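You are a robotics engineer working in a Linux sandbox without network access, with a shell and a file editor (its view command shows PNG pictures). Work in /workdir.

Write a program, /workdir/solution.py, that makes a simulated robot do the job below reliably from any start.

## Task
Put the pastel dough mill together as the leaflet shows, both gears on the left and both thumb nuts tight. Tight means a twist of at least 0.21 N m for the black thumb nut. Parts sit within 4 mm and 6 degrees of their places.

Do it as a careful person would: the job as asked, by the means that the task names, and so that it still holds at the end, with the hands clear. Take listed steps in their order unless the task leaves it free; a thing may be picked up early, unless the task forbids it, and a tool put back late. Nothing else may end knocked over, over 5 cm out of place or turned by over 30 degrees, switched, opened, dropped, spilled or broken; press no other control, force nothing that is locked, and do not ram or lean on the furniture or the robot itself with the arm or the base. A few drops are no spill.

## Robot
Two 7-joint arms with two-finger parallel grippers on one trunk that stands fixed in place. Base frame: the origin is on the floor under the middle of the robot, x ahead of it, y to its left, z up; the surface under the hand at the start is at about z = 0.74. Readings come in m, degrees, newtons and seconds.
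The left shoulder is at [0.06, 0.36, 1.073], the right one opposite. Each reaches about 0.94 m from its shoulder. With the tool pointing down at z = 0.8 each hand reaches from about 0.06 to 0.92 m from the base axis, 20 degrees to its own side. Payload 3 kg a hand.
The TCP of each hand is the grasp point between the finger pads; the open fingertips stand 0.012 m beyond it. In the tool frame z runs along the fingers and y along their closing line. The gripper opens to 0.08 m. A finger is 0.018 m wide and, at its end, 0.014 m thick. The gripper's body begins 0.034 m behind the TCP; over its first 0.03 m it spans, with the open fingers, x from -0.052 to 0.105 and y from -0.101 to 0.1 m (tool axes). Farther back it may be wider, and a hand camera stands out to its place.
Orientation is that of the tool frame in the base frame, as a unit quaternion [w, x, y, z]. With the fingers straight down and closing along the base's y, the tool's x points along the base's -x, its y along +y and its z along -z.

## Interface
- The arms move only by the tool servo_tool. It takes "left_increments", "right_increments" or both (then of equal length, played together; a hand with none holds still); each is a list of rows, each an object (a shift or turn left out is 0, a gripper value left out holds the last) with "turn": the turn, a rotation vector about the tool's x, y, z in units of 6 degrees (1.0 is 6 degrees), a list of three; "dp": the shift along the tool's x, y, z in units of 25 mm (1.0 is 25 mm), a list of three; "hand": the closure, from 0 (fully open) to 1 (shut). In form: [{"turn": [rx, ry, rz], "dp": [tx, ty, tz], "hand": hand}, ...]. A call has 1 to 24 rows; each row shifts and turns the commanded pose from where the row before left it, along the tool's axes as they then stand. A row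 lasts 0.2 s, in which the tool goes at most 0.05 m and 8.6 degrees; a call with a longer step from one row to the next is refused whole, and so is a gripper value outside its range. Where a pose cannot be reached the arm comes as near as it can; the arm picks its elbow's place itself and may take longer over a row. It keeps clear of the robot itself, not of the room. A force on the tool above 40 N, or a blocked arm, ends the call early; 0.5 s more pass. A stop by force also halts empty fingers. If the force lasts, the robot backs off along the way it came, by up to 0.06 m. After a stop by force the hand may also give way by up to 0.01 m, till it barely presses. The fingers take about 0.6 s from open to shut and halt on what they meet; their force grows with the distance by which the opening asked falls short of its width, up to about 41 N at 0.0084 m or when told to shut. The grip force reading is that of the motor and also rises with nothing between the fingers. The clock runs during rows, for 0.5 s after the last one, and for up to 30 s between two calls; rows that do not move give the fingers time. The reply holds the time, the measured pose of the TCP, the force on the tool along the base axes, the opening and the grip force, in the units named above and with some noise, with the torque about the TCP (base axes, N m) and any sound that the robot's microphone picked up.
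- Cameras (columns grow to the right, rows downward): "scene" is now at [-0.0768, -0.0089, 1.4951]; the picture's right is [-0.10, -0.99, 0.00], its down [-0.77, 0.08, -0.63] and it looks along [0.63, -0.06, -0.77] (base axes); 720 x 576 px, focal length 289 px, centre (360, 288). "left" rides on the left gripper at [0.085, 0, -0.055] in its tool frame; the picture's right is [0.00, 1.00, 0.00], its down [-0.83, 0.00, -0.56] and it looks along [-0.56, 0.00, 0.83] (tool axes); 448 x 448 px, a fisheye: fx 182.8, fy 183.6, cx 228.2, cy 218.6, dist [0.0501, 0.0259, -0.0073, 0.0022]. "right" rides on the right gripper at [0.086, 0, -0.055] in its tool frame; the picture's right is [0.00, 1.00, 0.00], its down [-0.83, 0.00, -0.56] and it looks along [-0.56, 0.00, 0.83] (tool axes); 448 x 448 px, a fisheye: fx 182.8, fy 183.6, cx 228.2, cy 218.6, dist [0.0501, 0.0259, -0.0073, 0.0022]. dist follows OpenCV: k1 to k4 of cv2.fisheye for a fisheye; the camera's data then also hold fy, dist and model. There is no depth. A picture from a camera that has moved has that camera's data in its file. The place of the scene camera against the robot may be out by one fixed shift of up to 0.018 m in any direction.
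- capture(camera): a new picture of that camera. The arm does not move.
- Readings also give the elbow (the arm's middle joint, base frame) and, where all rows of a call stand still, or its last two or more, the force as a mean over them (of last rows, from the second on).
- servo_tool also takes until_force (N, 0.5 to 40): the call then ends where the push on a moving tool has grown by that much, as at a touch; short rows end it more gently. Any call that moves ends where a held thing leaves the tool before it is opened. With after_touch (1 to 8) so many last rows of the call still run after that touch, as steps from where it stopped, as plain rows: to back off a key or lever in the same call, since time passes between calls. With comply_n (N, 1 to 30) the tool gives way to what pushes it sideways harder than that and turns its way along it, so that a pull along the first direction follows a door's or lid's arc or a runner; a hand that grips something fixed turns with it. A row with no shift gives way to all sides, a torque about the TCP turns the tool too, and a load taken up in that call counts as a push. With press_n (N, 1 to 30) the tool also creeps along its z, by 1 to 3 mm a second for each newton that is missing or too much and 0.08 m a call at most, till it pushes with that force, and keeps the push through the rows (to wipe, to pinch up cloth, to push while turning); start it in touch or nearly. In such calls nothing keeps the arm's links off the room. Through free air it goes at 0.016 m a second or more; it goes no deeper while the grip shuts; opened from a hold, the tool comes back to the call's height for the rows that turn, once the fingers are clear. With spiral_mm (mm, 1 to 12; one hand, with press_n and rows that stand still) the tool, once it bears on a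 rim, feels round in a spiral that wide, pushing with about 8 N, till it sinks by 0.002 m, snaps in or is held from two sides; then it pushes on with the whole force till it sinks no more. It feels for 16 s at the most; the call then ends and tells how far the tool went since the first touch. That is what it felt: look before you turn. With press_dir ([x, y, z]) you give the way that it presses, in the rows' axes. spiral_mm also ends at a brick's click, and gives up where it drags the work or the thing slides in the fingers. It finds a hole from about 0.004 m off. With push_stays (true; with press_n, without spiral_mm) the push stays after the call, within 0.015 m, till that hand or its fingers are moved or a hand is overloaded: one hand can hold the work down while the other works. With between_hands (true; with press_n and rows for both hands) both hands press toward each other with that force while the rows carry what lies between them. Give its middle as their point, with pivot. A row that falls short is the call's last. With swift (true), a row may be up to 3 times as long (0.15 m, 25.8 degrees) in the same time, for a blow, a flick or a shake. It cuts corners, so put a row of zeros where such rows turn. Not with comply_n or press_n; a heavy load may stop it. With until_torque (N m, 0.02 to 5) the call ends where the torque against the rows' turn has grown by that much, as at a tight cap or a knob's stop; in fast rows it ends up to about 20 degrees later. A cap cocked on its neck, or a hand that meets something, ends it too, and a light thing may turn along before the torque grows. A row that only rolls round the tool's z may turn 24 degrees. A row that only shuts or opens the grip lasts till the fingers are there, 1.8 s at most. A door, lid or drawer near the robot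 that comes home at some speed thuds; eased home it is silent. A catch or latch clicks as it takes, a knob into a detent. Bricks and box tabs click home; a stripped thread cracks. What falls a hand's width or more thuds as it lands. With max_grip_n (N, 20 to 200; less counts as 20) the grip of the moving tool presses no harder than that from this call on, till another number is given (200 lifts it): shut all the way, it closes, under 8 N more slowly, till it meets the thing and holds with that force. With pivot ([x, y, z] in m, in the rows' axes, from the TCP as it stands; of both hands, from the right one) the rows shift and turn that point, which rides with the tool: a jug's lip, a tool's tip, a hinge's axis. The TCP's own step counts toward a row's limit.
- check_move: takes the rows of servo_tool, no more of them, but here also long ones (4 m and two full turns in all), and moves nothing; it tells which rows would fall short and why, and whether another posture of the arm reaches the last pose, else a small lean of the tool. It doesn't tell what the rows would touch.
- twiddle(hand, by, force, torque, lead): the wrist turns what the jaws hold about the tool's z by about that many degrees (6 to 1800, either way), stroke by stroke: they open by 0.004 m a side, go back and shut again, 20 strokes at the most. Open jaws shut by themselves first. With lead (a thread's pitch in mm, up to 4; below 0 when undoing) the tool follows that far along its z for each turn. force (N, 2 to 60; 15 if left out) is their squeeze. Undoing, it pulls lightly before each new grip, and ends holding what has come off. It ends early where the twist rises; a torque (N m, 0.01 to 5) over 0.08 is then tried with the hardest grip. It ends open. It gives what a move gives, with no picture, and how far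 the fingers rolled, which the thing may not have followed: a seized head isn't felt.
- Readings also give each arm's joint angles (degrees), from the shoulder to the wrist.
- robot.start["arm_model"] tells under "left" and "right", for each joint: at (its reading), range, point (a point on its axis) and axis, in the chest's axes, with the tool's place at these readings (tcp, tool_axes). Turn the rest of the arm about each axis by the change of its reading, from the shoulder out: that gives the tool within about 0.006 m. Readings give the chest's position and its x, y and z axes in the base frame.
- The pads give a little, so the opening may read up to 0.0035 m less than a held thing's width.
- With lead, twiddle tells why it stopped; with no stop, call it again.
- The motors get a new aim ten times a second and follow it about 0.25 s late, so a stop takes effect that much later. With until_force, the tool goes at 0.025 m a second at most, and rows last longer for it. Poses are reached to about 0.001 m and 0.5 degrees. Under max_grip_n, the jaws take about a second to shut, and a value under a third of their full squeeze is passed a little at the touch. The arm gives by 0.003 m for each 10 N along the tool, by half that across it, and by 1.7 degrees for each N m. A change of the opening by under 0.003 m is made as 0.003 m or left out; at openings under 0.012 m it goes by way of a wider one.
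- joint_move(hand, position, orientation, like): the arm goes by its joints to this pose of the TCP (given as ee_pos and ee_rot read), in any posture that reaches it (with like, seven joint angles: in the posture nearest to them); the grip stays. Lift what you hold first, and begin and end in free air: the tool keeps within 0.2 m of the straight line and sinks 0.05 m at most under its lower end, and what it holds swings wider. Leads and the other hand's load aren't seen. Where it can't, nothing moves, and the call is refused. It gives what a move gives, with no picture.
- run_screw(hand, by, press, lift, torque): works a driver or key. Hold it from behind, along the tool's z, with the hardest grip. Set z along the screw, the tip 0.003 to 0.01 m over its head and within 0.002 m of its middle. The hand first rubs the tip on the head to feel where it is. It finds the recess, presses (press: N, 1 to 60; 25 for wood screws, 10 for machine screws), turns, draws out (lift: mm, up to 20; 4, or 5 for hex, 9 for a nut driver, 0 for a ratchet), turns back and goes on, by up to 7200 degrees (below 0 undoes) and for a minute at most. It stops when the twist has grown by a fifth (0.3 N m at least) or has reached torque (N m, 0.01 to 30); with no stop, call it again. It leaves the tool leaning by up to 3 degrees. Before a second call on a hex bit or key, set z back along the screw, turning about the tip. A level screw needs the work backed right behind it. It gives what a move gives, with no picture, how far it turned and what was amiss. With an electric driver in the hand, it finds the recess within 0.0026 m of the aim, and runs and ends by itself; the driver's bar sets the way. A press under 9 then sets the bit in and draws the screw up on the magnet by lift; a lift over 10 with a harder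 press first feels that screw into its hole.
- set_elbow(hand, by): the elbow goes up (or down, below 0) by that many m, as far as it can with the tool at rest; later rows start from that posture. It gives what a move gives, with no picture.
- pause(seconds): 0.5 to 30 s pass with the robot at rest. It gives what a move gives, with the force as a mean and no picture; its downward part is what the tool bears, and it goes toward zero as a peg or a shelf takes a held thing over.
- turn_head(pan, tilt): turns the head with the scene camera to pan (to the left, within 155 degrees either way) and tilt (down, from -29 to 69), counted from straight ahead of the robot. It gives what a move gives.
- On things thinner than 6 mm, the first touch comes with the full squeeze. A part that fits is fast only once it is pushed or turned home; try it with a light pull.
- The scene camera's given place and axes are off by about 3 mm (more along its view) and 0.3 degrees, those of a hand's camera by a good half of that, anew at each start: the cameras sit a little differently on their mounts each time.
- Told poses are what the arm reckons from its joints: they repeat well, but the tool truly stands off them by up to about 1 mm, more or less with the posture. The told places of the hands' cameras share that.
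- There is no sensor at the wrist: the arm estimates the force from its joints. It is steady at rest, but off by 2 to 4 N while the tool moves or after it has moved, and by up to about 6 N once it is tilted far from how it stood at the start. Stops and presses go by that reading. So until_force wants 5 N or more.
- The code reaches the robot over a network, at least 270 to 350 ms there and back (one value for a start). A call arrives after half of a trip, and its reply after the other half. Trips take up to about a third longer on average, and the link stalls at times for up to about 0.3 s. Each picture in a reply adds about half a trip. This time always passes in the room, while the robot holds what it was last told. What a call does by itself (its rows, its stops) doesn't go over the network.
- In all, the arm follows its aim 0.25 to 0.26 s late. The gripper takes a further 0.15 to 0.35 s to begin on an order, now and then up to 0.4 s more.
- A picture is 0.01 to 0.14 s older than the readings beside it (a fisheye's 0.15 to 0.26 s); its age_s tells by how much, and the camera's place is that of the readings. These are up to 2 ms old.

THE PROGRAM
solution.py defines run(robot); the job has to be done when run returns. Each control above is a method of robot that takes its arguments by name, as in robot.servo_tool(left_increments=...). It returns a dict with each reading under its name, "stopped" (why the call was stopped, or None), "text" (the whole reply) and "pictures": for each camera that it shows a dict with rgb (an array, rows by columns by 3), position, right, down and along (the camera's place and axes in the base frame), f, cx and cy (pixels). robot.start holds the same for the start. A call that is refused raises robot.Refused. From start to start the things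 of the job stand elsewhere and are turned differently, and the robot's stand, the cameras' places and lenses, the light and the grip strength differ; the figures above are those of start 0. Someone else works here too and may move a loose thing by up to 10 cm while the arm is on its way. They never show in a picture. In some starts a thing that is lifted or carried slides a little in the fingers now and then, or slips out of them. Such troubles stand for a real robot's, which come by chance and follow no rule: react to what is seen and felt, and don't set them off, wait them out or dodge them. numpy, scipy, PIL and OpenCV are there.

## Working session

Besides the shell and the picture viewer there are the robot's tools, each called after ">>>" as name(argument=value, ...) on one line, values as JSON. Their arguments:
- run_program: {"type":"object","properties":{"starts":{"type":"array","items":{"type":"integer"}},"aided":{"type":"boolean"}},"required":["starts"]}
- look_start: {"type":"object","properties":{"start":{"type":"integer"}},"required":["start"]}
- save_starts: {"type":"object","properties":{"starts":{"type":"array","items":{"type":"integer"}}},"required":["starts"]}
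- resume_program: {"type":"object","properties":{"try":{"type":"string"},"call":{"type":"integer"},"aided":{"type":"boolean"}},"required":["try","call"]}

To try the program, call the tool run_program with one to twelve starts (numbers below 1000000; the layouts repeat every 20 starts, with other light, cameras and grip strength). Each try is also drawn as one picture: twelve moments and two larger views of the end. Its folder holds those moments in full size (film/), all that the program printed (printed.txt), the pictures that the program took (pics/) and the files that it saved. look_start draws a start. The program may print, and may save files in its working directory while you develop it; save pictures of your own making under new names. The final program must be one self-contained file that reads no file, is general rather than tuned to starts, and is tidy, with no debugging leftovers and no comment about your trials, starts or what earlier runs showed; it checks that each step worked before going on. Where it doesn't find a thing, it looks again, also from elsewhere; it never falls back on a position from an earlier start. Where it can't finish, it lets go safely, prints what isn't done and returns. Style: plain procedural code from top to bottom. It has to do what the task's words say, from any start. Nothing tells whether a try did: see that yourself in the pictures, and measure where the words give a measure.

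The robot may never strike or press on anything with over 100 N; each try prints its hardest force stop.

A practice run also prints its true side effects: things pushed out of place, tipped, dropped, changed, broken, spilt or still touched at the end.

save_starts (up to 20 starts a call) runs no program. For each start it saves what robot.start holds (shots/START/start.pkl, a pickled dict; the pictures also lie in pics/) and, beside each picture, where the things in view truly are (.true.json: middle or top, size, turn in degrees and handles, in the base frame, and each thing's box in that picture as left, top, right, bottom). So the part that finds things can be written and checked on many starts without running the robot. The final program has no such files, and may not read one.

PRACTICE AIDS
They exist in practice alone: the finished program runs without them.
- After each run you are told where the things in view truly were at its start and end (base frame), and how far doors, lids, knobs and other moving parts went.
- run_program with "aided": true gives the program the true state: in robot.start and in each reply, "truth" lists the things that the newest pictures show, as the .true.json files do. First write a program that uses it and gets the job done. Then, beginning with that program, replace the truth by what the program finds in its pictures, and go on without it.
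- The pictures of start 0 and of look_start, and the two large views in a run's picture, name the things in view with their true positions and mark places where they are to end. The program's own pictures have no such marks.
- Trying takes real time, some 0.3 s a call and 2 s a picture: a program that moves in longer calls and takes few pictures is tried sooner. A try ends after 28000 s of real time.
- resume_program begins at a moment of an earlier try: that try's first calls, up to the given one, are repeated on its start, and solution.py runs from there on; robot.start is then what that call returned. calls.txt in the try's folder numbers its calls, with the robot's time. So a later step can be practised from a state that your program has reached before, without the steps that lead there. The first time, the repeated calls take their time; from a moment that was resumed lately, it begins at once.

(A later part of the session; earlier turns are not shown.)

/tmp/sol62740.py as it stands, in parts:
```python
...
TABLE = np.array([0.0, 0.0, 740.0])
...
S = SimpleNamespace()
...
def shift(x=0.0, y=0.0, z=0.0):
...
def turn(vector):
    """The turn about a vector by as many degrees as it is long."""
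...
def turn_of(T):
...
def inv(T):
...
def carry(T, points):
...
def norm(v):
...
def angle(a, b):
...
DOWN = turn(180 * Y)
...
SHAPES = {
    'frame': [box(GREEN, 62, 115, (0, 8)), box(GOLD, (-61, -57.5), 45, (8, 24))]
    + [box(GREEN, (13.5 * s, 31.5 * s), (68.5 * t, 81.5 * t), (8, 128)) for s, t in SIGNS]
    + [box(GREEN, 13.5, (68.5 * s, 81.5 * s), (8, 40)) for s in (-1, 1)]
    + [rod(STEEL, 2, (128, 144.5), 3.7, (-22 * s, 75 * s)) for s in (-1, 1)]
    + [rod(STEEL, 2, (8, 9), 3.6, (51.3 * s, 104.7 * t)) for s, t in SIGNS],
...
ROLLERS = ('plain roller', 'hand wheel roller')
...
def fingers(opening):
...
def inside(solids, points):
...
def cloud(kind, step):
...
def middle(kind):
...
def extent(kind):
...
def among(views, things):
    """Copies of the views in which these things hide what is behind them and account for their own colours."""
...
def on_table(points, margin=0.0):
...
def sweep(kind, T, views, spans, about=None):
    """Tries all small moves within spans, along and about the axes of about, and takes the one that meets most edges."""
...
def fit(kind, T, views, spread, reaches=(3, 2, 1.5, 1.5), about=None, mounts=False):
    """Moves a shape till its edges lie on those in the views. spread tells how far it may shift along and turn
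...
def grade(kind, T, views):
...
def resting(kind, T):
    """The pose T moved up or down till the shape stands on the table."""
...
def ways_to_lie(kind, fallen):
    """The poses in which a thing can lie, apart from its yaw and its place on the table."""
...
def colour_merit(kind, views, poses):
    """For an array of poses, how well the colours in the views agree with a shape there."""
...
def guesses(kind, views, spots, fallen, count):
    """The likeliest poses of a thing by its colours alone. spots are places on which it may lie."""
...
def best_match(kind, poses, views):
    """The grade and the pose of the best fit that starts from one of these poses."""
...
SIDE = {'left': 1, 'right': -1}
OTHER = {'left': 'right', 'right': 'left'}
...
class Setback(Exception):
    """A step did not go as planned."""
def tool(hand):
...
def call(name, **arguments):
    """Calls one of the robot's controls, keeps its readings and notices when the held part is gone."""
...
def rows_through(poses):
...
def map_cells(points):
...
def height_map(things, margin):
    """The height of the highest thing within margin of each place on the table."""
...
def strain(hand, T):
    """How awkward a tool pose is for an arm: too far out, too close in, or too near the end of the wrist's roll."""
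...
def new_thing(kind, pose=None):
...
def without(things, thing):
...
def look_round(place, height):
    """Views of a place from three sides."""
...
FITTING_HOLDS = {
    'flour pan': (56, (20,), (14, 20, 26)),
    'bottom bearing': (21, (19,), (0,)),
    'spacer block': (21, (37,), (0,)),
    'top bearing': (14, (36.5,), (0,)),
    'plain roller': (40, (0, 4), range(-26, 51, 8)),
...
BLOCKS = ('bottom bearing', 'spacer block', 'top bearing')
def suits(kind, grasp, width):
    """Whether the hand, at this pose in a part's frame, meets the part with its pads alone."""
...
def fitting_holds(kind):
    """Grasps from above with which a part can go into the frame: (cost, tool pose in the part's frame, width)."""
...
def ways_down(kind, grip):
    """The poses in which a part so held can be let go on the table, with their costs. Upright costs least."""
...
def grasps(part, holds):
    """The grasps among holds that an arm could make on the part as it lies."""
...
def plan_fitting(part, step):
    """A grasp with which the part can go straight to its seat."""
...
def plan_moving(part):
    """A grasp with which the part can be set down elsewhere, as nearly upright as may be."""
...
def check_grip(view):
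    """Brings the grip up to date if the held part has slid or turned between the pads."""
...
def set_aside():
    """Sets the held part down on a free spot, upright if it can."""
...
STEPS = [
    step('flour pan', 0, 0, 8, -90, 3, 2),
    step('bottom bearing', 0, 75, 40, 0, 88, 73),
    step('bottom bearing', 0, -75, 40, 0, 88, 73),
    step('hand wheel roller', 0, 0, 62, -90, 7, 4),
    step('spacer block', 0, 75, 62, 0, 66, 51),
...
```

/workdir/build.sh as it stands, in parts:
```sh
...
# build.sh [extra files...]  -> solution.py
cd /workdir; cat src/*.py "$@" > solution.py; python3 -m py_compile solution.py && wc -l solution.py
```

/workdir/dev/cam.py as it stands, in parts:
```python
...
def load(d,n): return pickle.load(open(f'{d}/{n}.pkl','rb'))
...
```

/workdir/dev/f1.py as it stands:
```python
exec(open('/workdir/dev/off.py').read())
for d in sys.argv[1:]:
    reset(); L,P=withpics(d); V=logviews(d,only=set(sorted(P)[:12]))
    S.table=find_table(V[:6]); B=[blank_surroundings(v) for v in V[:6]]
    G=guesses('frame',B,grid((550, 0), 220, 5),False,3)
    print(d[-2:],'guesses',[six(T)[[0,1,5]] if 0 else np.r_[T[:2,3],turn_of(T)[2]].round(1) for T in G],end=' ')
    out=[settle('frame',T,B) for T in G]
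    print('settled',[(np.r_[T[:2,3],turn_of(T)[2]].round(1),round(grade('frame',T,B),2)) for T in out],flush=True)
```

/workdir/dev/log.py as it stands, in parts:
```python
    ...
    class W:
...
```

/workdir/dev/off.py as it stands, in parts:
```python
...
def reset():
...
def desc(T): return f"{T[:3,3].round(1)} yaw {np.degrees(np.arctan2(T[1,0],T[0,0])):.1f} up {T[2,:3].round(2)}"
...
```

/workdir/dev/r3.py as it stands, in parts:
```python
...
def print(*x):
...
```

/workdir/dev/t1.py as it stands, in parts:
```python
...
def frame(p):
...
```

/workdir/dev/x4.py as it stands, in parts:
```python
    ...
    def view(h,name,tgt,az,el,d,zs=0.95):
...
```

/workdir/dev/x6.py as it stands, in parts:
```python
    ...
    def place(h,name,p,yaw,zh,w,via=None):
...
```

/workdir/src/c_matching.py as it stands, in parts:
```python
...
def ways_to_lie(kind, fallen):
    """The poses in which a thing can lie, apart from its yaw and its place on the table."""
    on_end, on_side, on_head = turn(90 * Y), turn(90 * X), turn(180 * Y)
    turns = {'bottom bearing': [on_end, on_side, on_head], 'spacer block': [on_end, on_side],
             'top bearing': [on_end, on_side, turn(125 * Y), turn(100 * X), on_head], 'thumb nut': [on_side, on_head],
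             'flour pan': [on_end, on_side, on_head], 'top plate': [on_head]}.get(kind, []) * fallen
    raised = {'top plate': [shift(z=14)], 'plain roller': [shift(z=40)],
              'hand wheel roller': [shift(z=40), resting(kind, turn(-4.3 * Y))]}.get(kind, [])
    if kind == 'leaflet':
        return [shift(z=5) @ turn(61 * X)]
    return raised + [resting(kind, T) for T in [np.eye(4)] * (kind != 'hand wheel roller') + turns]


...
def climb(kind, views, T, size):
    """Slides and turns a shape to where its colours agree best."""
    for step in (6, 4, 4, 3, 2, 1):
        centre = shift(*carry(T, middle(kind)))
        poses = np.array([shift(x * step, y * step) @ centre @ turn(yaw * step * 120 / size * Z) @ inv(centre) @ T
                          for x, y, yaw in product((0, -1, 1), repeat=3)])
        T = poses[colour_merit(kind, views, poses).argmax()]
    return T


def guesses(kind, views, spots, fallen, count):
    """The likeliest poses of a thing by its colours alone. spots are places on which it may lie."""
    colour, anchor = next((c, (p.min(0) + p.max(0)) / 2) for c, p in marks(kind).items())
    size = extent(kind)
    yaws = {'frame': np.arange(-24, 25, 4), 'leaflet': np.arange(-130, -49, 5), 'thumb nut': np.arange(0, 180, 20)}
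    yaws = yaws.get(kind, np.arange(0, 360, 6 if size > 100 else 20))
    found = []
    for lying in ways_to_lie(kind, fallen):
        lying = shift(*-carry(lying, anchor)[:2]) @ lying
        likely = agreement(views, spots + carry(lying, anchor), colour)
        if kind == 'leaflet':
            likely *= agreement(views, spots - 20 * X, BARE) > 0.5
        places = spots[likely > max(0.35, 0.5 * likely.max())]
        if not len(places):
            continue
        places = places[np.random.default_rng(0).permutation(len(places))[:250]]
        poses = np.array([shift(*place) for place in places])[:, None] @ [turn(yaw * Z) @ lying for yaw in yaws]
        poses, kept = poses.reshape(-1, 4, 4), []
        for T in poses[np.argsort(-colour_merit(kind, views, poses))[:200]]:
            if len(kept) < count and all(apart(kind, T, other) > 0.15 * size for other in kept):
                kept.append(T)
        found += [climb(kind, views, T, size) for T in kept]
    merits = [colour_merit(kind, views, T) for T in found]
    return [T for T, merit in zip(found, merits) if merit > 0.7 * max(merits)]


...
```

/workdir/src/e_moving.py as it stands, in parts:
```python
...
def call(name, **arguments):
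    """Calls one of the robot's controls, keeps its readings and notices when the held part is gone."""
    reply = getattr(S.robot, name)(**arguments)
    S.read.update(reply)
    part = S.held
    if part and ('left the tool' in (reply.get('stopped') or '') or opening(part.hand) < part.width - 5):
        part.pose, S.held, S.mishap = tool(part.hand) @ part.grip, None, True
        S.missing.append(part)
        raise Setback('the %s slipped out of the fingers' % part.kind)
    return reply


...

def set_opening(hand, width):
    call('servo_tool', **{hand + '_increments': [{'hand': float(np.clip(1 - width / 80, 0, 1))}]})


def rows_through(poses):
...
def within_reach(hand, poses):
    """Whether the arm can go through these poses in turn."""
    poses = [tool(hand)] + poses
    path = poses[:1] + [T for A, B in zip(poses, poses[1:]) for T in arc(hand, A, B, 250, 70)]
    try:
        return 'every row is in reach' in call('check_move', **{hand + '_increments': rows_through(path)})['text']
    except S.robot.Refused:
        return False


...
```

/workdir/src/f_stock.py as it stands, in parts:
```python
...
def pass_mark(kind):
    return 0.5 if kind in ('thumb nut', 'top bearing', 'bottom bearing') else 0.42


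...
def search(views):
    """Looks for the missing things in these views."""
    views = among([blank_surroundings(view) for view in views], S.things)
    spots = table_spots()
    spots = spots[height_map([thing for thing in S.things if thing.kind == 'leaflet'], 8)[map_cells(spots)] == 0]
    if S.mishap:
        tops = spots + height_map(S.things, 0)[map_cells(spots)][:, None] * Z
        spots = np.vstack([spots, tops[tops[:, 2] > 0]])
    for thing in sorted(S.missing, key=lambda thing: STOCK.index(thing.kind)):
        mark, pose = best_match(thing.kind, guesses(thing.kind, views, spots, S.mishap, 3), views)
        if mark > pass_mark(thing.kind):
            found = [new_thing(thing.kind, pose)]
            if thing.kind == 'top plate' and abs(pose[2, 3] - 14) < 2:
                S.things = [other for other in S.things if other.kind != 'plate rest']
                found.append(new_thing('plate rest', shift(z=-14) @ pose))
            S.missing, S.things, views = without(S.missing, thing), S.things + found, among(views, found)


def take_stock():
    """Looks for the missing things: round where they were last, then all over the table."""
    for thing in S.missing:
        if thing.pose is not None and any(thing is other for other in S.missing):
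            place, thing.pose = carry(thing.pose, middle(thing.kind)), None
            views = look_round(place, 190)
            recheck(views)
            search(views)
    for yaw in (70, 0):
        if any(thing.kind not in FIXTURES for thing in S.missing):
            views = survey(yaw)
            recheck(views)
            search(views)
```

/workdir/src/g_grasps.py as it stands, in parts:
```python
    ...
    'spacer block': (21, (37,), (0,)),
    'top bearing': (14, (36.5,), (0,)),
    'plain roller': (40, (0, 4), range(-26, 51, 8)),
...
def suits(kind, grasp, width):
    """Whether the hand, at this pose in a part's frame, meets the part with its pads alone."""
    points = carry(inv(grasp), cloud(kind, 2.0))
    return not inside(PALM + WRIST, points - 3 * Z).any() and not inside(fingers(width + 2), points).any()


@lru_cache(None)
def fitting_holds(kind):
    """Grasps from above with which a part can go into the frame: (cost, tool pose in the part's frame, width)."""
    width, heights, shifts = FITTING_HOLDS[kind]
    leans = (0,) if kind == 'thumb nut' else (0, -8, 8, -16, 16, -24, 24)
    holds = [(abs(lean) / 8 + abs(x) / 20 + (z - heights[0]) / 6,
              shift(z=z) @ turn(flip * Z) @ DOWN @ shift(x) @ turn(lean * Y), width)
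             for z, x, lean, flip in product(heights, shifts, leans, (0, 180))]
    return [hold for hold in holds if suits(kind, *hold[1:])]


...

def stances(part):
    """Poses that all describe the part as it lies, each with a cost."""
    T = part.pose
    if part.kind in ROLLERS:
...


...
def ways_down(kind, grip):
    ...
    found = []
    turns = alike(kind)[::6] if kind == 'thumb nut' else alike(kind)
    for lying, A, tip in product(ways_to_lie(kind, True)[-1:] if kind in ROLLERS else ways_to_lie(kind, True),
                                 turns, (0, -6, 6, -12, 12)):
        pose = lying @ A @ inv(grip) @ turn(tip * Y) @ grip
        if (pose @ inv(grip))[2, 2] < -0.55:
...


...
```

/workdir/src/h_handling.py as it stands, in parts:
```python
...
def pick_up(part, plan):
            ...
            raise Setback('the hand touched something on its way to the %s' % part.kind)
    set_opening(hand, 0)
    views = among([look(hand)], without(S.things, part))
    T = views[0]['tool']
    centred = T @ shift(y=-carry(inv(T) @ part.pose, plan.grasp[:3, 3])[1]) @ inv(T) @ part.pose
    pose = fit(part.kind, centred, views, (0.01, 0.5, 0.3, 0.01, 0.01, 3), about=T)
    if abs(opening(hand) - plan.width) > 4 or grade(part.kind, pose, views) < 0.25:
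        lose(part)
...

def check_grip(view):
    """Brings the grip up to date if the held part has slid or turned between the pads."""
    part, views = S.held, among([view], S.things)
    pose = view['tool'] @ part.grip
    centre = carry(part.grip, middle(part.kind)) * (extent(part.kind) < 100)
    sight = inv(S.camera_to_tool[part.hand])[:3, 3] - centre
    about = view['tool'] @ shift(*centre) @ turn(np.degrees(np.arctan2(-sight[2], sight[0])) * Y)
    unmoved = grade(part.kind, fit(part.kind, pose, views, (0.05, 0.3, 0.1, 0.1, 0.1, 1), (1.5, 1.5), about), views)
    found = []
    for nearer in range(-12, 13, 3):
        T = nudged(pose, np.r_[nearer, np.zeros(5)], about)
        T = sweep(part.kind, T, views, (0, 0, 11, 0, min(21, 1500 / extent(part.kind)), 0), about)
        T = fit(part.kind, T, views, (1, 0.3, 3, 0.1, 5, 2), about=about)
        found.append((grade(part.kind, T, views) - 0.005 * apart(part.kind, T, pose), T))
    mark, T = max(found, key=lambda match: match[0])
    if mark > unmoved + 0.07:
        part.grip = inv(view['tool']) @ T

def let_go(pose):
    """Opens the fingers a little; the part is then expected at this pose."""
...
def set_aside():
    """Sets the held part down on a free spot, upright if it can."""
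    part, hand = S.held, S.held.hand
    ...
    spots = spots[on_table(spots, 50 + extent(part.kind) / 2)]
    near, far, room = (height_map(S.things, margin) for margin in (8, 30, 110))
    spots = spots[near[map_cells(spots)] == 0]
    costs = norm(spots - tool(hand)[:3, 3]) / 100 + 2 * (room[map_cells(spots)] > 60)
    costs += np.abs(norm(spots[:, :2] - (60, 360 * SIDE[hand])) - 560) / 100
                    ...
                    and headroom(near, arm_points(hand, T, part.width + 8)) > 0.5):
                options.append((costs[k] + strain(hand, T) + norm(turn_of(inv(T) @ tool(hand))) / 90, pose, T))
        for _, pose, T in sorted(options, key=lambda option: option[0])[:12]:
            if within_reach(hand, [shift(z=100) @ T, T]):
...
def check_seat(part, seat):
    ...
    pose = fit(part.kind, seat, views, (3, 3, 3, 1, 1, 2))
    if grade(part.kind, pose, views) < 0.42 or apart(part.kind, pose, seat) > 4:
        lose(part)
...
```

View /workdir/viz/a.png

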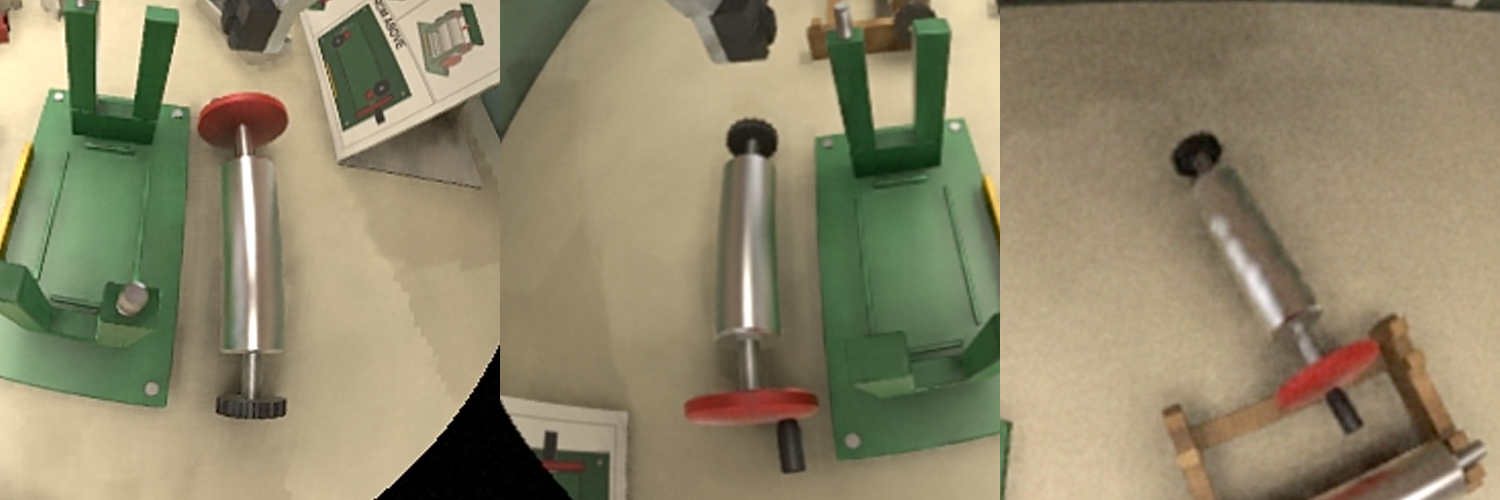

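```bash
cd /workdir && cp -r src old/src_012 && python3 - <<'E'
import re
def sub(f,a,b):
    p='src/'+f; s=open(p).read(); assert s.count(a)==1,(f,a,s.count(a)); open(p,'w').write(s.replace(a,b))
import glob,os
F={os.path.basename(p)[0]:os.path.basename(p) for p in glob.glob('src/*.py')}
# matching
sub(F['c'],'''    for step in (6, 4, 4, 3, 2, 1):
        centre = shift(*carry(T, middle(kind)))
        poses = np.array([shift(x * step, y * step) @ centre @ turn(yaw * step * 120 / size * Z) @ inv(centre) @ T
                          for x, y, yaw in product((0, -1, 1), repeat=3)])
        T = poses[colour_merit(kind, views, poses).argmax()]
    return T
''','''    for step in (12, 8, 6, 4, 4, 3, 2, 2, 1, 1)[3 * (size < 100):]:
        centre = shift(*carry(T, middle(kind)))
        turned = [centre @ turn(yaw * step * 60 / size * Z) @ inv(centre) @ T for yaw in (0, -1, 1, -2, 2)]
        poses = np.array([shift(x * step, y * step) @ A for x, y, A in product((0, -1, 1), (0, -1, 1), turned)])
        T = poses[colour_merit(kind, views, poses).argmax()]
    return T
''')
sub(F['c'],'''             'flour pan': [on_end, on_side, on_head], 'top plate': [on_head]}.get(kind, []) * fallen
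    raised = {'top plate': [shift(z=14)], 'plain roller': [shift(z=40)],
              'hand wheel roller': [shift(z=40), resting(kind, turn(-4.3 * Y))]}.get(kind, [])
    if kind == 'leaflet':
        return [shift(z=5) @ turn(61 * X)]
    return raised + [resting(kind, T) for T in [np.eye(4)] * (kind != 'hand wheel roller') + turns]
''','''             'flour pan': [on_end, on_side, on_head]}.get(kind, []) * fallen
    if kind == 'leaflet':
        return [shift(z=5) @ turn(61 * X)]
    return [resting(kind, T) for T in [turn(-4.3 * (kind == 'hand wheel roller') * Y)] + turns]


def ways_to_be_propped(kind, fallen):
    """The poses in which a long part can lie on its rest, or with one end or one side on something."""
    if kind not in ROLLERS + ('top plate',):
        return []
    tilts = [7 * Y, 14 * X] if kind == 'top plate' else [7 * Y, -11 * Y, 16 * Y, -20 * Y]
    return [shift(z=14 if kind == 'top plate' else 40)] + [resting(kind, turn(tilt)) for tilt in tilts * fallen]
''')
sub(F['c'],"    for lying in ways_to_lie(kind, fallen):\n","    for lying in ways_to_lie(kind, fallen) + ways_to_be_propped(kind, fallen):\n")
sub(F['c'],"[:250]]","[:1000 if kind == 'frame' else 250]]")
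# moving
sub(F['e'],'''    reply = getattr(S.robot, name)(**arguments)
''','''    try:
        reply = getattr(S.robot, name)(**arguments)
    except S.robot.Refused as refusal:
        raise Setback('a call was refused: %s' % refusal)
''')
sub(F['e'],'''def set_opening(hand, width):
    call('servo_tool', **{hand + '_increments': [{'hand': float(np.clip(1 - width / 80, 0, 1))}]})
''','''def set_opening(hand, width):
    """Opens or shuts the fingers. Tells whether that went without a stop."""
    return not call('servo_tool', **{hand + '_increments': [{'hand': float(np.clip(1 - width / 80, 0, 1))}]})['stopped']
''')
sub(F['e'],"call('check_move', **{hand + '_increments': rows_through(path)})['text']","S.robot.check_move(**{hand + '_increments': rows_through(path)})['text']")
# stock
sub(F['f'],"    return 0.5 if kind in ('thumb nut', 'top bearing', 'bottom bearing') else 0.42\n",
"    return {'frame': 0.56, 'thumb nut': 0.5, 'top bearing': 0.5, 'bottom bearing': 0.5}.get(kind, 0.42)\n")
sub(F['f'],'''        mark, pose = best_match(thing.kind, guesses(thing.kind, views, spots, S.mishap, 3), views)
''','''        poses = guesses(thing.kind, views, spots, S.mishap, 3) + [thing.pose] * (thing.pose is not None)
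        mark, pose = best_match(thing.kind, poses, views)
''')
sub(F['f'],'''            place, thing.pose = carry(thing.pose, middle(thing.kind)), None
            views = look_round(place, 190)
''','''            views = look_round(carry(thing.pose, middle(thing.kind)), 190)
''')
# grasps
sub(F['g'],"(14, (36.5,), (0,))","(14, (38, 40.5), (0,))")
sub(F['g'],"not inside(fingers(width + 2), points).any()","not inside(fingers(width + 2), points - 1.5 * Z).any()")
s=open('src/'+F['g']).read()
a=s.index('@lru_cache(None)\ndef moving_holds'); b=s.index('def stances')
s=s[:a]+'''def pinches(kind):
    """Where the fingers can close on a part: (cost, a pose in the part's frame with y along their line, width)."""
    centre = shift(z={'top bearing': 11, 'thumb nut': 18.5}.get(kind, middle(kind)[2]))
    if kind in BLOCKS:
        found = [(0, centre, 21), (1, centre @ turn(90 * Z), 36), (1, centre @ turn(90 * X), 2 * middle(kind)[2])]
        return found[:2] if kind == 'top bearing' else found
    reach = {'top plate': 80, 'thumb nut': 0}.get(kind, 40)
    found = [(abs(x) / 20, shift(x) @ centre, FITTING_HOLDS[kind][0]) for x in range(-reach, reach + 1, 20)]
    return found + [(4, shift(54.2 * s, 0, 15) @ turn(90 * Z), 1.5) for s in (-1, 1) if kind == 'flour pan']


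@lru_cache(None)
def moving_holds(kind):
    """Grasps from all sides, for standing a part up or for taking it to a better place."""
    leans = range(-32, 33, 8) if kind in ROLLERS + ('top plate',) else range(0, 360, 8)
    holds = []
    for (cost, pinch, width), flip, lean, back in product(pinches(kind), (0, 180), leans, (0, 4, 8, 11)):
        grasp = pinch @ turn(flip * Z) @ DOWN @ turn(lean * Y) @ shift(z=-back)
        for cost_down, _ in ways_down(kind, inv(grasp))[:1] if suits(kind, grasp, width) else ():
            holds.append((cost + cost_down + back / 8, grasp, width))
    return holds


'''+s[b:]
open('src/'+F['g'],'w').write(s)
sub(F['g'],'''    for lying, A, tip in product(ways_to_lie(kind, True)[-1:] if kind in ROLLERS else ways_to_lie(kind, True),
                                 turns, (0, -6, 6, -12, 12)):
''','''    for lying, A, tip in product(ways_to_lie(kind, True), turns, (0, -6, 6, -12, 12)):
''')
# handling
sub(F['h'],'''    set_opening(hand, 0)
    views''','''    shut = set_opening(hand, 0)
    views''')
sub(F['h'],"(0.01, 0.5, 0.3, 0.01, 0.01, 3), about=T)\n    if abs(","(0.01, 0.5, 1, 0.01, 0.01, 3), about=T)\n    if not shut or abs(")
s=open('src/'+F['h']).read()
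a=s.index('def check_grip'); b=s.index('def let_go')
s=s[:a]+'''def check_grip(view):
    """Brings the grip up to date where the held part has slid down or turned between the pads."""
    part, views, T = S.held, among([view], S.things), view['tool']
    about = T @ turn(np.degrees(np.arctan2(-T[2, 0], -T[2, 2])) * Y)
    slid = sweep(part.kind, T @ part.grip, views, (0, 0, 7, 0, 0, 0), about)
    slid = fit(part.kind, slid, views, (0.01, 0.3, 3, 0.01, 0.01, 1), about=about)
    turned = sweep(part.kind, slid, views, (7, 0, 7, 0, min(28, 2100 / extent(part.kind)), 0), about)
    turned = fit(part.kind, turned, views, (3, 0.3, 3, 0.1, 5, 1), about=about)
    marks = [grade(part.kind, pose, views) for pose in (T @ part.grip, slid, turned)]
    best = np.argmax(marks - np.array([0, 0.03, 0.12]))
    part.grip = inv(T) @ (T @ part.grip, slid, turned)[best]
    if best == 2 and extent(part.kind) < 100:
        raise Setback('the %s has turned in the fingers' % part.kind)


'''+s[b:]
open('src/'+F['h'],'w').write(s)
sub(F['h'],'''                options.append((costs[k] + strain(hand, T) + norm(turn_of(inv(T) @ tool(hand))) / 90, pose, T))
''','''                swing = angle(pose[:3, 0], -Y) * 4 if part.kind in ROLLERS else norm(turn_of(inv(T) @ tool(hand)))
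                options.append((costs[k] + strain(hand, T) + swing / 90, pose, T))
''')
sub(F['h'],'"""Sets the held part down on a free spot, upright if it can."""','"""Sets the held part down on a free spot: upright if it can, and a roller with its gear to the left."""')
sub(F['h'],"grade(part.kind, pose, views) < 0.42 or apart","grade(part.kind, pose, views) < (0.3 if part.kind in ROLLERS else 0.42) or apart")
E
cat > dev/t7.py <<'E'
exec(open('/workdir/dev/off.py').read())
def setpose(h,T):
    S.read[h+'_ee_pos']=(T[:3,3]+TABLE)/1000; S.read[h+'_ee_rot']=np.roll(Rotation.from_matrix(T[:3,:3]).as_quat(),1); S.read[h+'_width']=0.08
park=lambda h:None; within_reach=lambda h,p:True
lay=pickle.load(open('dev/layouts.pkl','rb'))
def setup(s):
    reset(); S.read={}; S.held=None; F,tr,S.table=lay[s%20]
    for h in SIDE: setpose(h,shift(400,620*SIDE[h],350)@DOWN)
    S.frame=new_thing('frame',F); S.things=[S.frame]+[new_thing(k,T if 'wheel' not in k or T[2,0]<0.2 else shift(*T[:2,3])@turn(94*Z)@ways_to_lie(k,False)[0]) for k,T in tr if k in SHAPES]
    return F
def travel(h,T): setpose(h,shift(z=60)@T)
def ease(h,T,*a): setpose(h,T); return True
def set_opening(h,w): return True
def move(p,pl):
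    p.hand,p.width,p.grip=pl.hand,pl.width,inv(pl.grasp); S.things=without(S.things,p); S.held=p; setpose(pl.hand,pl.pose@pl.grasp); set_aside()
if __name__=='__main__':
  for s in map(int,sys.argv[1:]):
    F=setup(s); out=[]; t0=time.time()
    for st in STEPS:
      for go in range(4):
        parts=sorted([t for t in S.things if t.kind==st.kind and not t.seated],key=lambda part: norm(part.pose[:3, 3] - (S.frame.pose @ st.seat)[:3, 3]))
        for p in parts:
            pl=plan_fitting(p,st)
            if pl: break
        if pl:
            T=pl.pose@pl.grasp
            if pl.cost>4: out.append(f"{st.kind[:5]}:{pl.hand[0]} c{pl.cost:.1f}"+(f" lean{angle(-Z,T[:3,2]):.0f}" if angle(-Z,T[:3,2])>5 else '')+(f" g{(pl.opening-pl.width)/2:.0f}" if pl.opening-pl.width<20 else ''))
            setpose(pl.hand,pl.then[0]); setpose(OTHER[pl.hand],shift(400,-620*SIDE[pl.hand],350)@DOWN); break
        pl=plan_moving(p); out.append(f"{st.kind[:5]}:MOVE {pl and (round(pl.cost,1),pl.width)}")
        if not pl: break
        move(p,pl)
      p.pose=F@st.seat; p.seated=True
    print(s,' '.join(out),'%.0fs'%(time.time()-t0),flush=True)
E
python3 dev/t7.py 0 1 2 3 4 5 6 7 8 > /tmp/o1 & python3 dev/t7.py 9 10 11 12 13 14 15 16 17 > /tmp/o2; wait; cat /tmp/o1 /tmp/o2;  python3 dev/f1.py runs/012_start25
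```

```text
0 hand :r c10.0 lean24 g8 9s
1 botto:MOVE (np.float64(4.1), 36) hand :MOVE (np.float64(0.1), 40) 13s
2 botto:MOVE (np.float64(1.6), 36) top p:MOVE (np.float64(4.8), 58) 10s
3 botto:MOVE (np.float64(1.8), 21) hand :MOVE (np.float64(0.2), 40) top p:MOVE (np.float64(4.6), 58) 8s
4  3s
5  3s
6 botto:l c8.3 lean16 g8 2s
7 botto:MOVE (np.float64(4.4), 36) space:l c5.1 lean24 g8 4s
8 botto:MOVE (np.float64(3.2), 36) botto:MOVE (np.float64(2.4), 36) botto:MOVE (np.float64(2.4), 36) botto:MOVE (np.float64(2.4), 36) 9s
9 hand :r c4.2 lean16 9s
10 hand :MOVE (np.float64(0.1), 40) space:r c4.3 lean24 space:MOVE (np.float64(1.1), 36) 15s
11 botto:MOVE (np.float64(1.6), 36) hand :r c4.4 top p:MOVE (np.float64(5.6), 58) 13s
12 hand :r c7.2 lean12 2s
13 botto:MOVE (np.float64(1.6), 36) hand :r c6.6 lean12 top b:MOVE None 8s
14  3s
15 top b:MOVE (np.float64(1.8), 36) 4s
16 hand :MOVE (np.float64(0.5), 40) top b:l c4.3 lean24 4s
17 flour:MOVE (np.float64(4.3), 1.5) hand :r c5.8 lean24 19s
25 guesses [array([508. ,  51. ,   0.2]), array([508. ,  51. ,   0.5]), array([508. ,  51. ,   0.2])] settled [(array([508.1,  51.3,  -0.3]), np.float64(0.7)), (array([508.2,  51.3,  -0.3]), np.float64(0.7)), (array([508.1,  51.3,  -0.3]), np.float64(0.7))]
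```

```bash
cd /workdir && cat > /tmp/a.py <<'E'
__name__='x'
exec(open('/workdir/dev/t7.py').read())
F=setup(8); st=STEPS[1]
print([(k,len(fitting_holds(k)),len(moving_holds(k))) for k in FITTING_HOLDS])
S.things=[t for t in S.things if t.kind!='flour pan']
for n in(1,2):
  st=STEPS[n]
  for go in range(3):
    parts=sorted([t for t in S.things if t.kind==st.kind and not t.seated],key=lambda part: norm(part.pose[:3, 3] - (S.frame.pose @ st.seat)[:3, 3]))
    for p in parts:
        pl=plan_fitting(p,st); print(n,desc(p.pose),pl and pl.hand,[ (h,round(strain(h,p.pose@DOWN),1),round(strain(h,F@st.seat@shift(z=100)@DOWN),1),round(strain(h,F@st.seat@shift(z=100)@turn(180*Z)@DOWN),1)) for h in SIDE])
        if pl: break
    if pl: break
    pl=plan_moving(p); move(p,pl); print('moved by',pl.hand,desc(p.pose))
  p.pose=F@st.seat; p.seated=True
F=setup(13)
for p in S.things:
    if p.kind=='top bearing': print(desc(p.pose), plan_fitting(p,STEPS[7]) is not None,plan_moving(p) is not None, len(grasps(p,moving_holds(p.kind))))
E
python3 /tmp/a.py; python3 dev/t8.py 8 13 1 2 10 11
```

```text
[('flour pan', 42, 1274), ('bottom bearing', 14, 954), ('spacer block', 14, 1050), ('top bearing', 28, 668), ('plain roller', 195, 239), ('hand wheel roller', 159, 191), ('top plate', 138, 584), ('thumb nut', 2, 328)]
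1 [738. -30.   0.] yaw 124.0 up [0. 0. 1.] None [('left', np.float64(11.9), 0.0, 0.0), ('right', np.float64(2.6), np.float64(1.1), np.float64(1.1))]
1 [616. 481.   0.] yaw -177.0 up [0. 0. 1.] left [('left', np.float64(2.3), 0.0, 0.0), ('right', np.float64(63.3), np.float64(1.1), np.float64(1.1))]
2 [738. -30.   0.] yaw 124.0 up [0. 0. 1.] None [('left', np.float64(11.9), 0.0, 0.0), ('right', np.float64(2.6), 0.0, 0.0)]
moved by right [ 560. -200.    0.] yaw 120.0 up [-0.  0.  1.]
2 [ 560. -200.    0.] yaw 120.0 up [-0.  0.  1.] None [('left', np.float64(5.1), 0.0, 0.0), ('right', 0.0, 0.0, 0.0)]
moved by right [ 560. -200.    0.] yaw 120.0 up [-0.  0.  1.]
2 [ 560. -200.    0.] yaw 120.0 up [-0.  0.  1.] None [('left', np.float64(5.1), 0.0, 0.0), ('right', 0.0, 0.0, 0.0)]
moved by right [ 560. -200.    0.] yaw 120.0 up [-0.  0.  1.]
[339.  50.   0.] yaw 104.0 up [0. 0. 1.] True True 564
[643.  68.   0.] yaw 143.0 up [0. 0. 1.] False True 594
```

View /workdir/viz/tops.png

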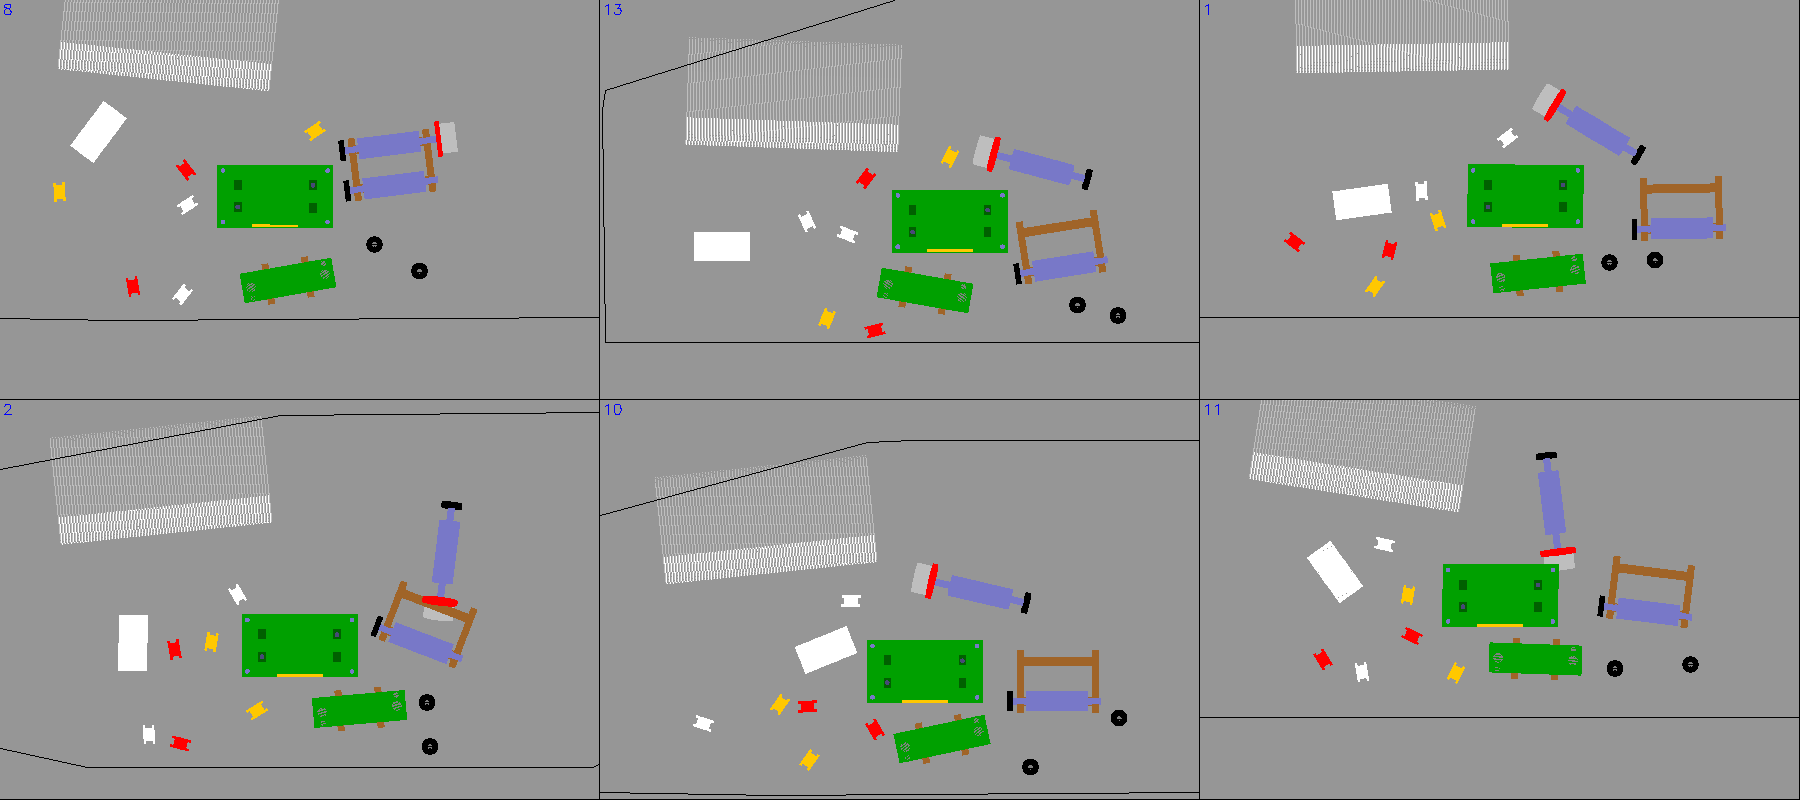

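```bash
cd /workdir && cat > dev/ed.py <<'E'
import glob,os
F={os.path.basename(p)[0]:p for p in glob.glob('/workdir/src/*.py')}
def sub(f,a,b):
    p=F[f]; s=open(p).read(); assert s.count(a)==1,(f,a,s.count(a)); open(p,'w').write(s.replace(a,b))
def between(f,a,b,new):
    p=F[f]; s=open(p).read(); i=s.index(a); j=s.index(b,i) if b else len(s); open(p,'w').write(s[:i]+new+s[j:])
E
python3 - <<'E'
exec(open('/workdir/dev/ed.py').read())
sub('h',"(8, 30, 110))","(8, 30, 125))")
sub('h',"2 * (room[map_cells(spots)] > 60)","5 * (room[map_cells(spots)] > 47)")
between('g',"    holds = [(abs(lean) / 8","    return [hold","""    yaws = range(0, 360, 30 if kind == 'top bearing' else 180)
    holds = [(abs(lean) / 8 + abs(x) / 20 + (z - heights[0]) / 6 + (yaw % 180 > 0),
              shift(z=z) @ turn(yaw * Z) @ DOWN @ shift(x) @ turn(lean * Y), width)
             for z, x, lean, yaw in product(heights, shifts, leans, yaws)]
""")
sub('g',"""        return found[:2] if kind == 'top bearing' else found
""","""        stem = [(2, shift(z=34) @ turn(yaw * Z), 14) for yaw in range(0, 180, 30)]
        return found[:2] + stem if kind == 'top bearing' else found
""")
E
cat > dev/mc.py <<'E'
"""coverage of the planner for parts that fell somewhere near their place"""
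__name__='x'
exec(open('/workdir/dev/t7.py').read())
rng=np.random.default_rng(int(sys.argv[1])); fails=[]; tally={}
t0=time.time()
while time.time()-t0<float(sys.argv[2]):
    s=rng.choice(list(lay)); n=rng.integers(12); F=setup(s)
    for st in STEPS[:n]:
        p=[t for t in S.things if t.kind==st.kind and not t.seated][0]; p.pose=F@st.seat; p.seated=True
    st=STEPS[n]; ps=[t for t in S.things if t.kind==st.kind and not t.seated]; p=ps[0]
    H=height_map(without(S.things,p),2); W=ways_to_lie(p.kind,True)
    for _ in range(200):
        w=rng.integers(len(W)) if rng.random()<0.8 else 0
        T=shift(*(carry(p.pose,middle(p.kind))[:2]+rng.normal(0,45,2)))@turn(rng.uniform(0,360)*Z)@shift(*-carry(W[w],middle(p.kind))[:2])@W[w]
        pts=carry(T,cloud(p.kind,4.0))
        if not H[map_cells(pts)].any() and on_table(pts,3).all(): break
    else: continue
    p.pose=T; res=None; hist=[]
    for go in range(5):
        if plan_fitting(p,st): res=go; break
        pl=plan_moving(p)
        if not pl: res='none'; break
        try: move(p,pl)
        except Setback: res='spot'; break
        hist.append(round(p.pose[2,2],1))
    tally.setdefault((p.kind[:9],int(w)),[]).append(res)
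    if not isinstance(res,int): fails.append((s,n,T)); print('FAIL',res,s,n,p.kind,w,desc(T),hist,flush=True)
for k in sorted(tally): print(k,''.join(str(r)[0] for r in tally[k]))
pickle.dump(fails,open('/tmp/fails%s.pkl'%sys.argv[1],'wb'))
E
python3 dev/mc.py 1 500 > /tmp/o1 & python3 dev/mc.py 2 500 > /tmp/o2; wait; cat /tmp/o1 /tmp/o2
```

```text
FAIL None 4 10 thumb nut 2 [ 385.1 -149.9   25. ] yaw -111.0 up [-0.  0. -1.] [np.float64(-0.2), np.float64(0.0), np.float64(0.0), np.float64(0.0), np.float64(0.0)]
FAIL None 7 11 thumb nut 2 [ 394.7 -235.7   25. ] yaw 4.7 up [-0.  0. -1.] [np.float64(-0.2), np.float64(0.0), np.float64(0.0), np.float64(0.0), np.float64(0.0)]
FAIL None 7 1 bottom bearing 3 [544.2 204.9  22. ] yaw 11.6 up [-0.  0. -1.] [np.float64(-0.2), np.float64(0.0), np.float64(0.0), np.float64(0.0), np.float64(0.0)]
FAIL None 16 1 bottom bearing 1 [305.6 393.3  18. ] yaw 87.1 up [-1.  0.  0.] [np.float64(0.0), np.float64(0.0), np.float64(0.0), np.float64(0.0), np.float64(0.0)]
FAIL None 6 10 thumb nut 1 [ 445.6 -189.5   15.4] yaw 79.5 up [0. 1. 0.] [np.float64(0.0), np.float64(0.0), np.float64(0.0), np.float64(0.0), np.float64(0.0)]
FAIL None 17 1 bottom bearing 3 [668.2 308.   22. ] yaw -33.9 up [-0.  0. -1.] [np.float64(-0.1), np.float64(-0.0), np.float64(0.0), np.float64(0.0), np.float64(0.0)]
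FAIL none 1 6 plain roller 0 [ 545.1 -247.5   20. ] yaw 15.0 up [0. 0. 1.] []
FAIL None 6 1 bottom bearing 3 [795.9  87.2  22. ] yaw 20.0 up [-0.  0. -1.] [np.float64(-1.0), np.float64(-0.1), np.float64(0.0), np.float64(0.0), np.float64(0.0)]
FAIL None 14 2 bottom bearing 3 [412.3 219.9  22. ] yaw 95.9 up [-0.  0. -1.] [np.float64(-0.2), np.float64(0.0), np.float64(0.0), np.float64(0.0), np.float64(0.0)]
FAIL none 8 2 bottom bearing 1 [797.5 -33.4  18. ] yaw 30.3 up [-1.  0.  0.] []
FAIL none 8 2 bottom bearing 1 [686.8 -37.8  18. ] yaw -14.2 up [-1.  0.  0.] []
FAIL None 17 1 bottom bearing 3 [605.4 263.9  22. ] yaw 45.6 up [-0.  0. -1.] [np.float64(-0.1), np.float64(0.0), np.float64(0.0), np.float64(0.0), np.float64(0.0)]
('bottom be', 0) 0000000000000000100
('bottom be', 1) 11122222N1nn121
('bottom be', 2) 1121
('bottom be', 3) 32N4N22NNN
('flour pan', 0) 0000000000
('flour pan', 1) 111111111
('flour pan', 2) 1111111
('flour pan', 3) 22222
('hand whee', 0) 000000000010000001000
('plain rol', 0) 0000100100001000000n010
('spacer bl', 0) 10000010000100000100001
('spacer bl', 1) 11111
('spacer bl', 2) 11211111111111111121
('thumb nut', 0) 0000001000000000000100000
('thumb nut', 1) 111111111N11112111
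('thumb nut', 2) 3NN3333333333
('top beari', 0) 0000000000000010000
('top beari', 1) 2111211121
('top beari', 2) 112
('top beari', 3) 222
('top beari', 4) 221111
('top beari', 5) 223
('top plate', 0) 000000
FAIL none 11 4 spacer block 1 [745.1 149.2  18. ] yaw 34.9 up [-1.  0.  0.] []
FAIL None 4 10 thumb nut 2 [ 416.1 -133.    25. ] yaw 151.4 up [-0.  0. -1.] [np.float64(-0.2), np.float64(0.0), np.float64(0.0), np.float64(0.0), np.float64(0.0)]
FAIL None 3 2 bottom bearing 2 [576.2 310.2  10.5] yaw 14.5 up [0. 1. 0.] [np.float64(0.0), np.float64(0.0), np.float64(0.0), np.float64(0.0), np.float64(0.0)]
FAIL None 3 1 bottom bearing 2 [598.9 -73.6  10.5] yaw -160.9 up [0. 1. 0.] [np.float64(0.0), np.float64(0.0), np.float64(0.0), np.float64(0.0), np.float64(0.0)]
FAIL None 1 4 spacer block 1 [721.9 -27.6  18. ] yaw 17.7 up [-1.  0.  0.] [np.float64(0.0), np.float64(0.0), np.float64(0.0), np.float64(0.0), np.float64(0.0)]
FAIL None 14 2 bottom bearing 2 [391.5 245.9  10.5] yaw 45.2 up [0. 1. 0.] [np.float64(0.0), np.float64(0.0), np.float64(0.0), np.float64(0.0), np.float64(0.0)]
FAIL None 0 11 thumb nut 2 [ 416.4 -376.4   25. ] yaw 86.3 up [-0.  0. -1.] [np.float64(-0.2), np.float64(0.0), np.float64(0.0), np.float64(0.0), np.float64(0.0)]
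FAIL None 11 2 bottom bearing 2 [691.6 139.2  10.5] yaw -14.4 up [0. 1. 0.] [np.float64(0.0), np.float64(0.0), np.float64(0.0), np.float64(0.0), np.float64(0.0)]
FAIL None 4 11 thumb nut 1 [378.4 -87.2  15.4] yaw 23.2 up [0. 1. 0.] [np.float64(-0.0), np.float64(0.0), np.float64(0.0), np.float64(0.0), np.float64(0.0)]
FAIL None 14 10 thumb nut 1 [ 325.9 -164.1   15.4] yaw 54.8 up [0. 1. 0.] [np.float64(0.0), np.float64(0.0), np.float64(0.0), np.float64(0.0), np.float64(0.0)]
FAIL None 16 10 thumb nut 1 [ 298.1 -131.    15.4] yaw -7.1 up [0. 1. 0.] [np.float64(0.0), np.float64(0.0), np.float64(0.0), np.float64(0.0), np.float64(0.0)]
FAIL None 8 7 top bearing 2 [659.7 211.9  10.5] yaw -56.3 up [0. 1. 0.] [np.float64(0.0), np.float64(0.0), np.float64(0.0), np.float64(0.0), np.float64(0.0)]
FAIL none 14 0 flour pan 2 [ 588.2 -139.4   28. ] yaw -144.7 up [0. 1. 0.] []
('bottom be', 0) 000000001011
('bottom be', 1) 11121112
('bottom be', 2) 2N2N1NN21222
('bottom be', 3) 32232332
('flour pan', 0) 00000000000001
('flour pan', 1) 11111
('flour pan', 2) 1111111n
('flour pan', 3) 2
('hand whee', 0) 000000000100000000111000000
('plain rol', 0) 000000000000000010
('spacer bl', 0) 00000000100000000000
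('spacer bl', 1) 212n111N1111
('spacer bl', 2) 111111111111
('thumb nut', 0) 00000000000100000000000100
('thumb nut', 1) 111211111NNN1
('thumb nut', 2) 33N33333N333343
('top beari', 0) 00000000000000000
('top beari', 1) 111
('top beari', 2) 22N21
('top beari', 3) 222
('top beari', 4) 211222
('top beari', 5) 2222222
('top plate', 0) 000
```

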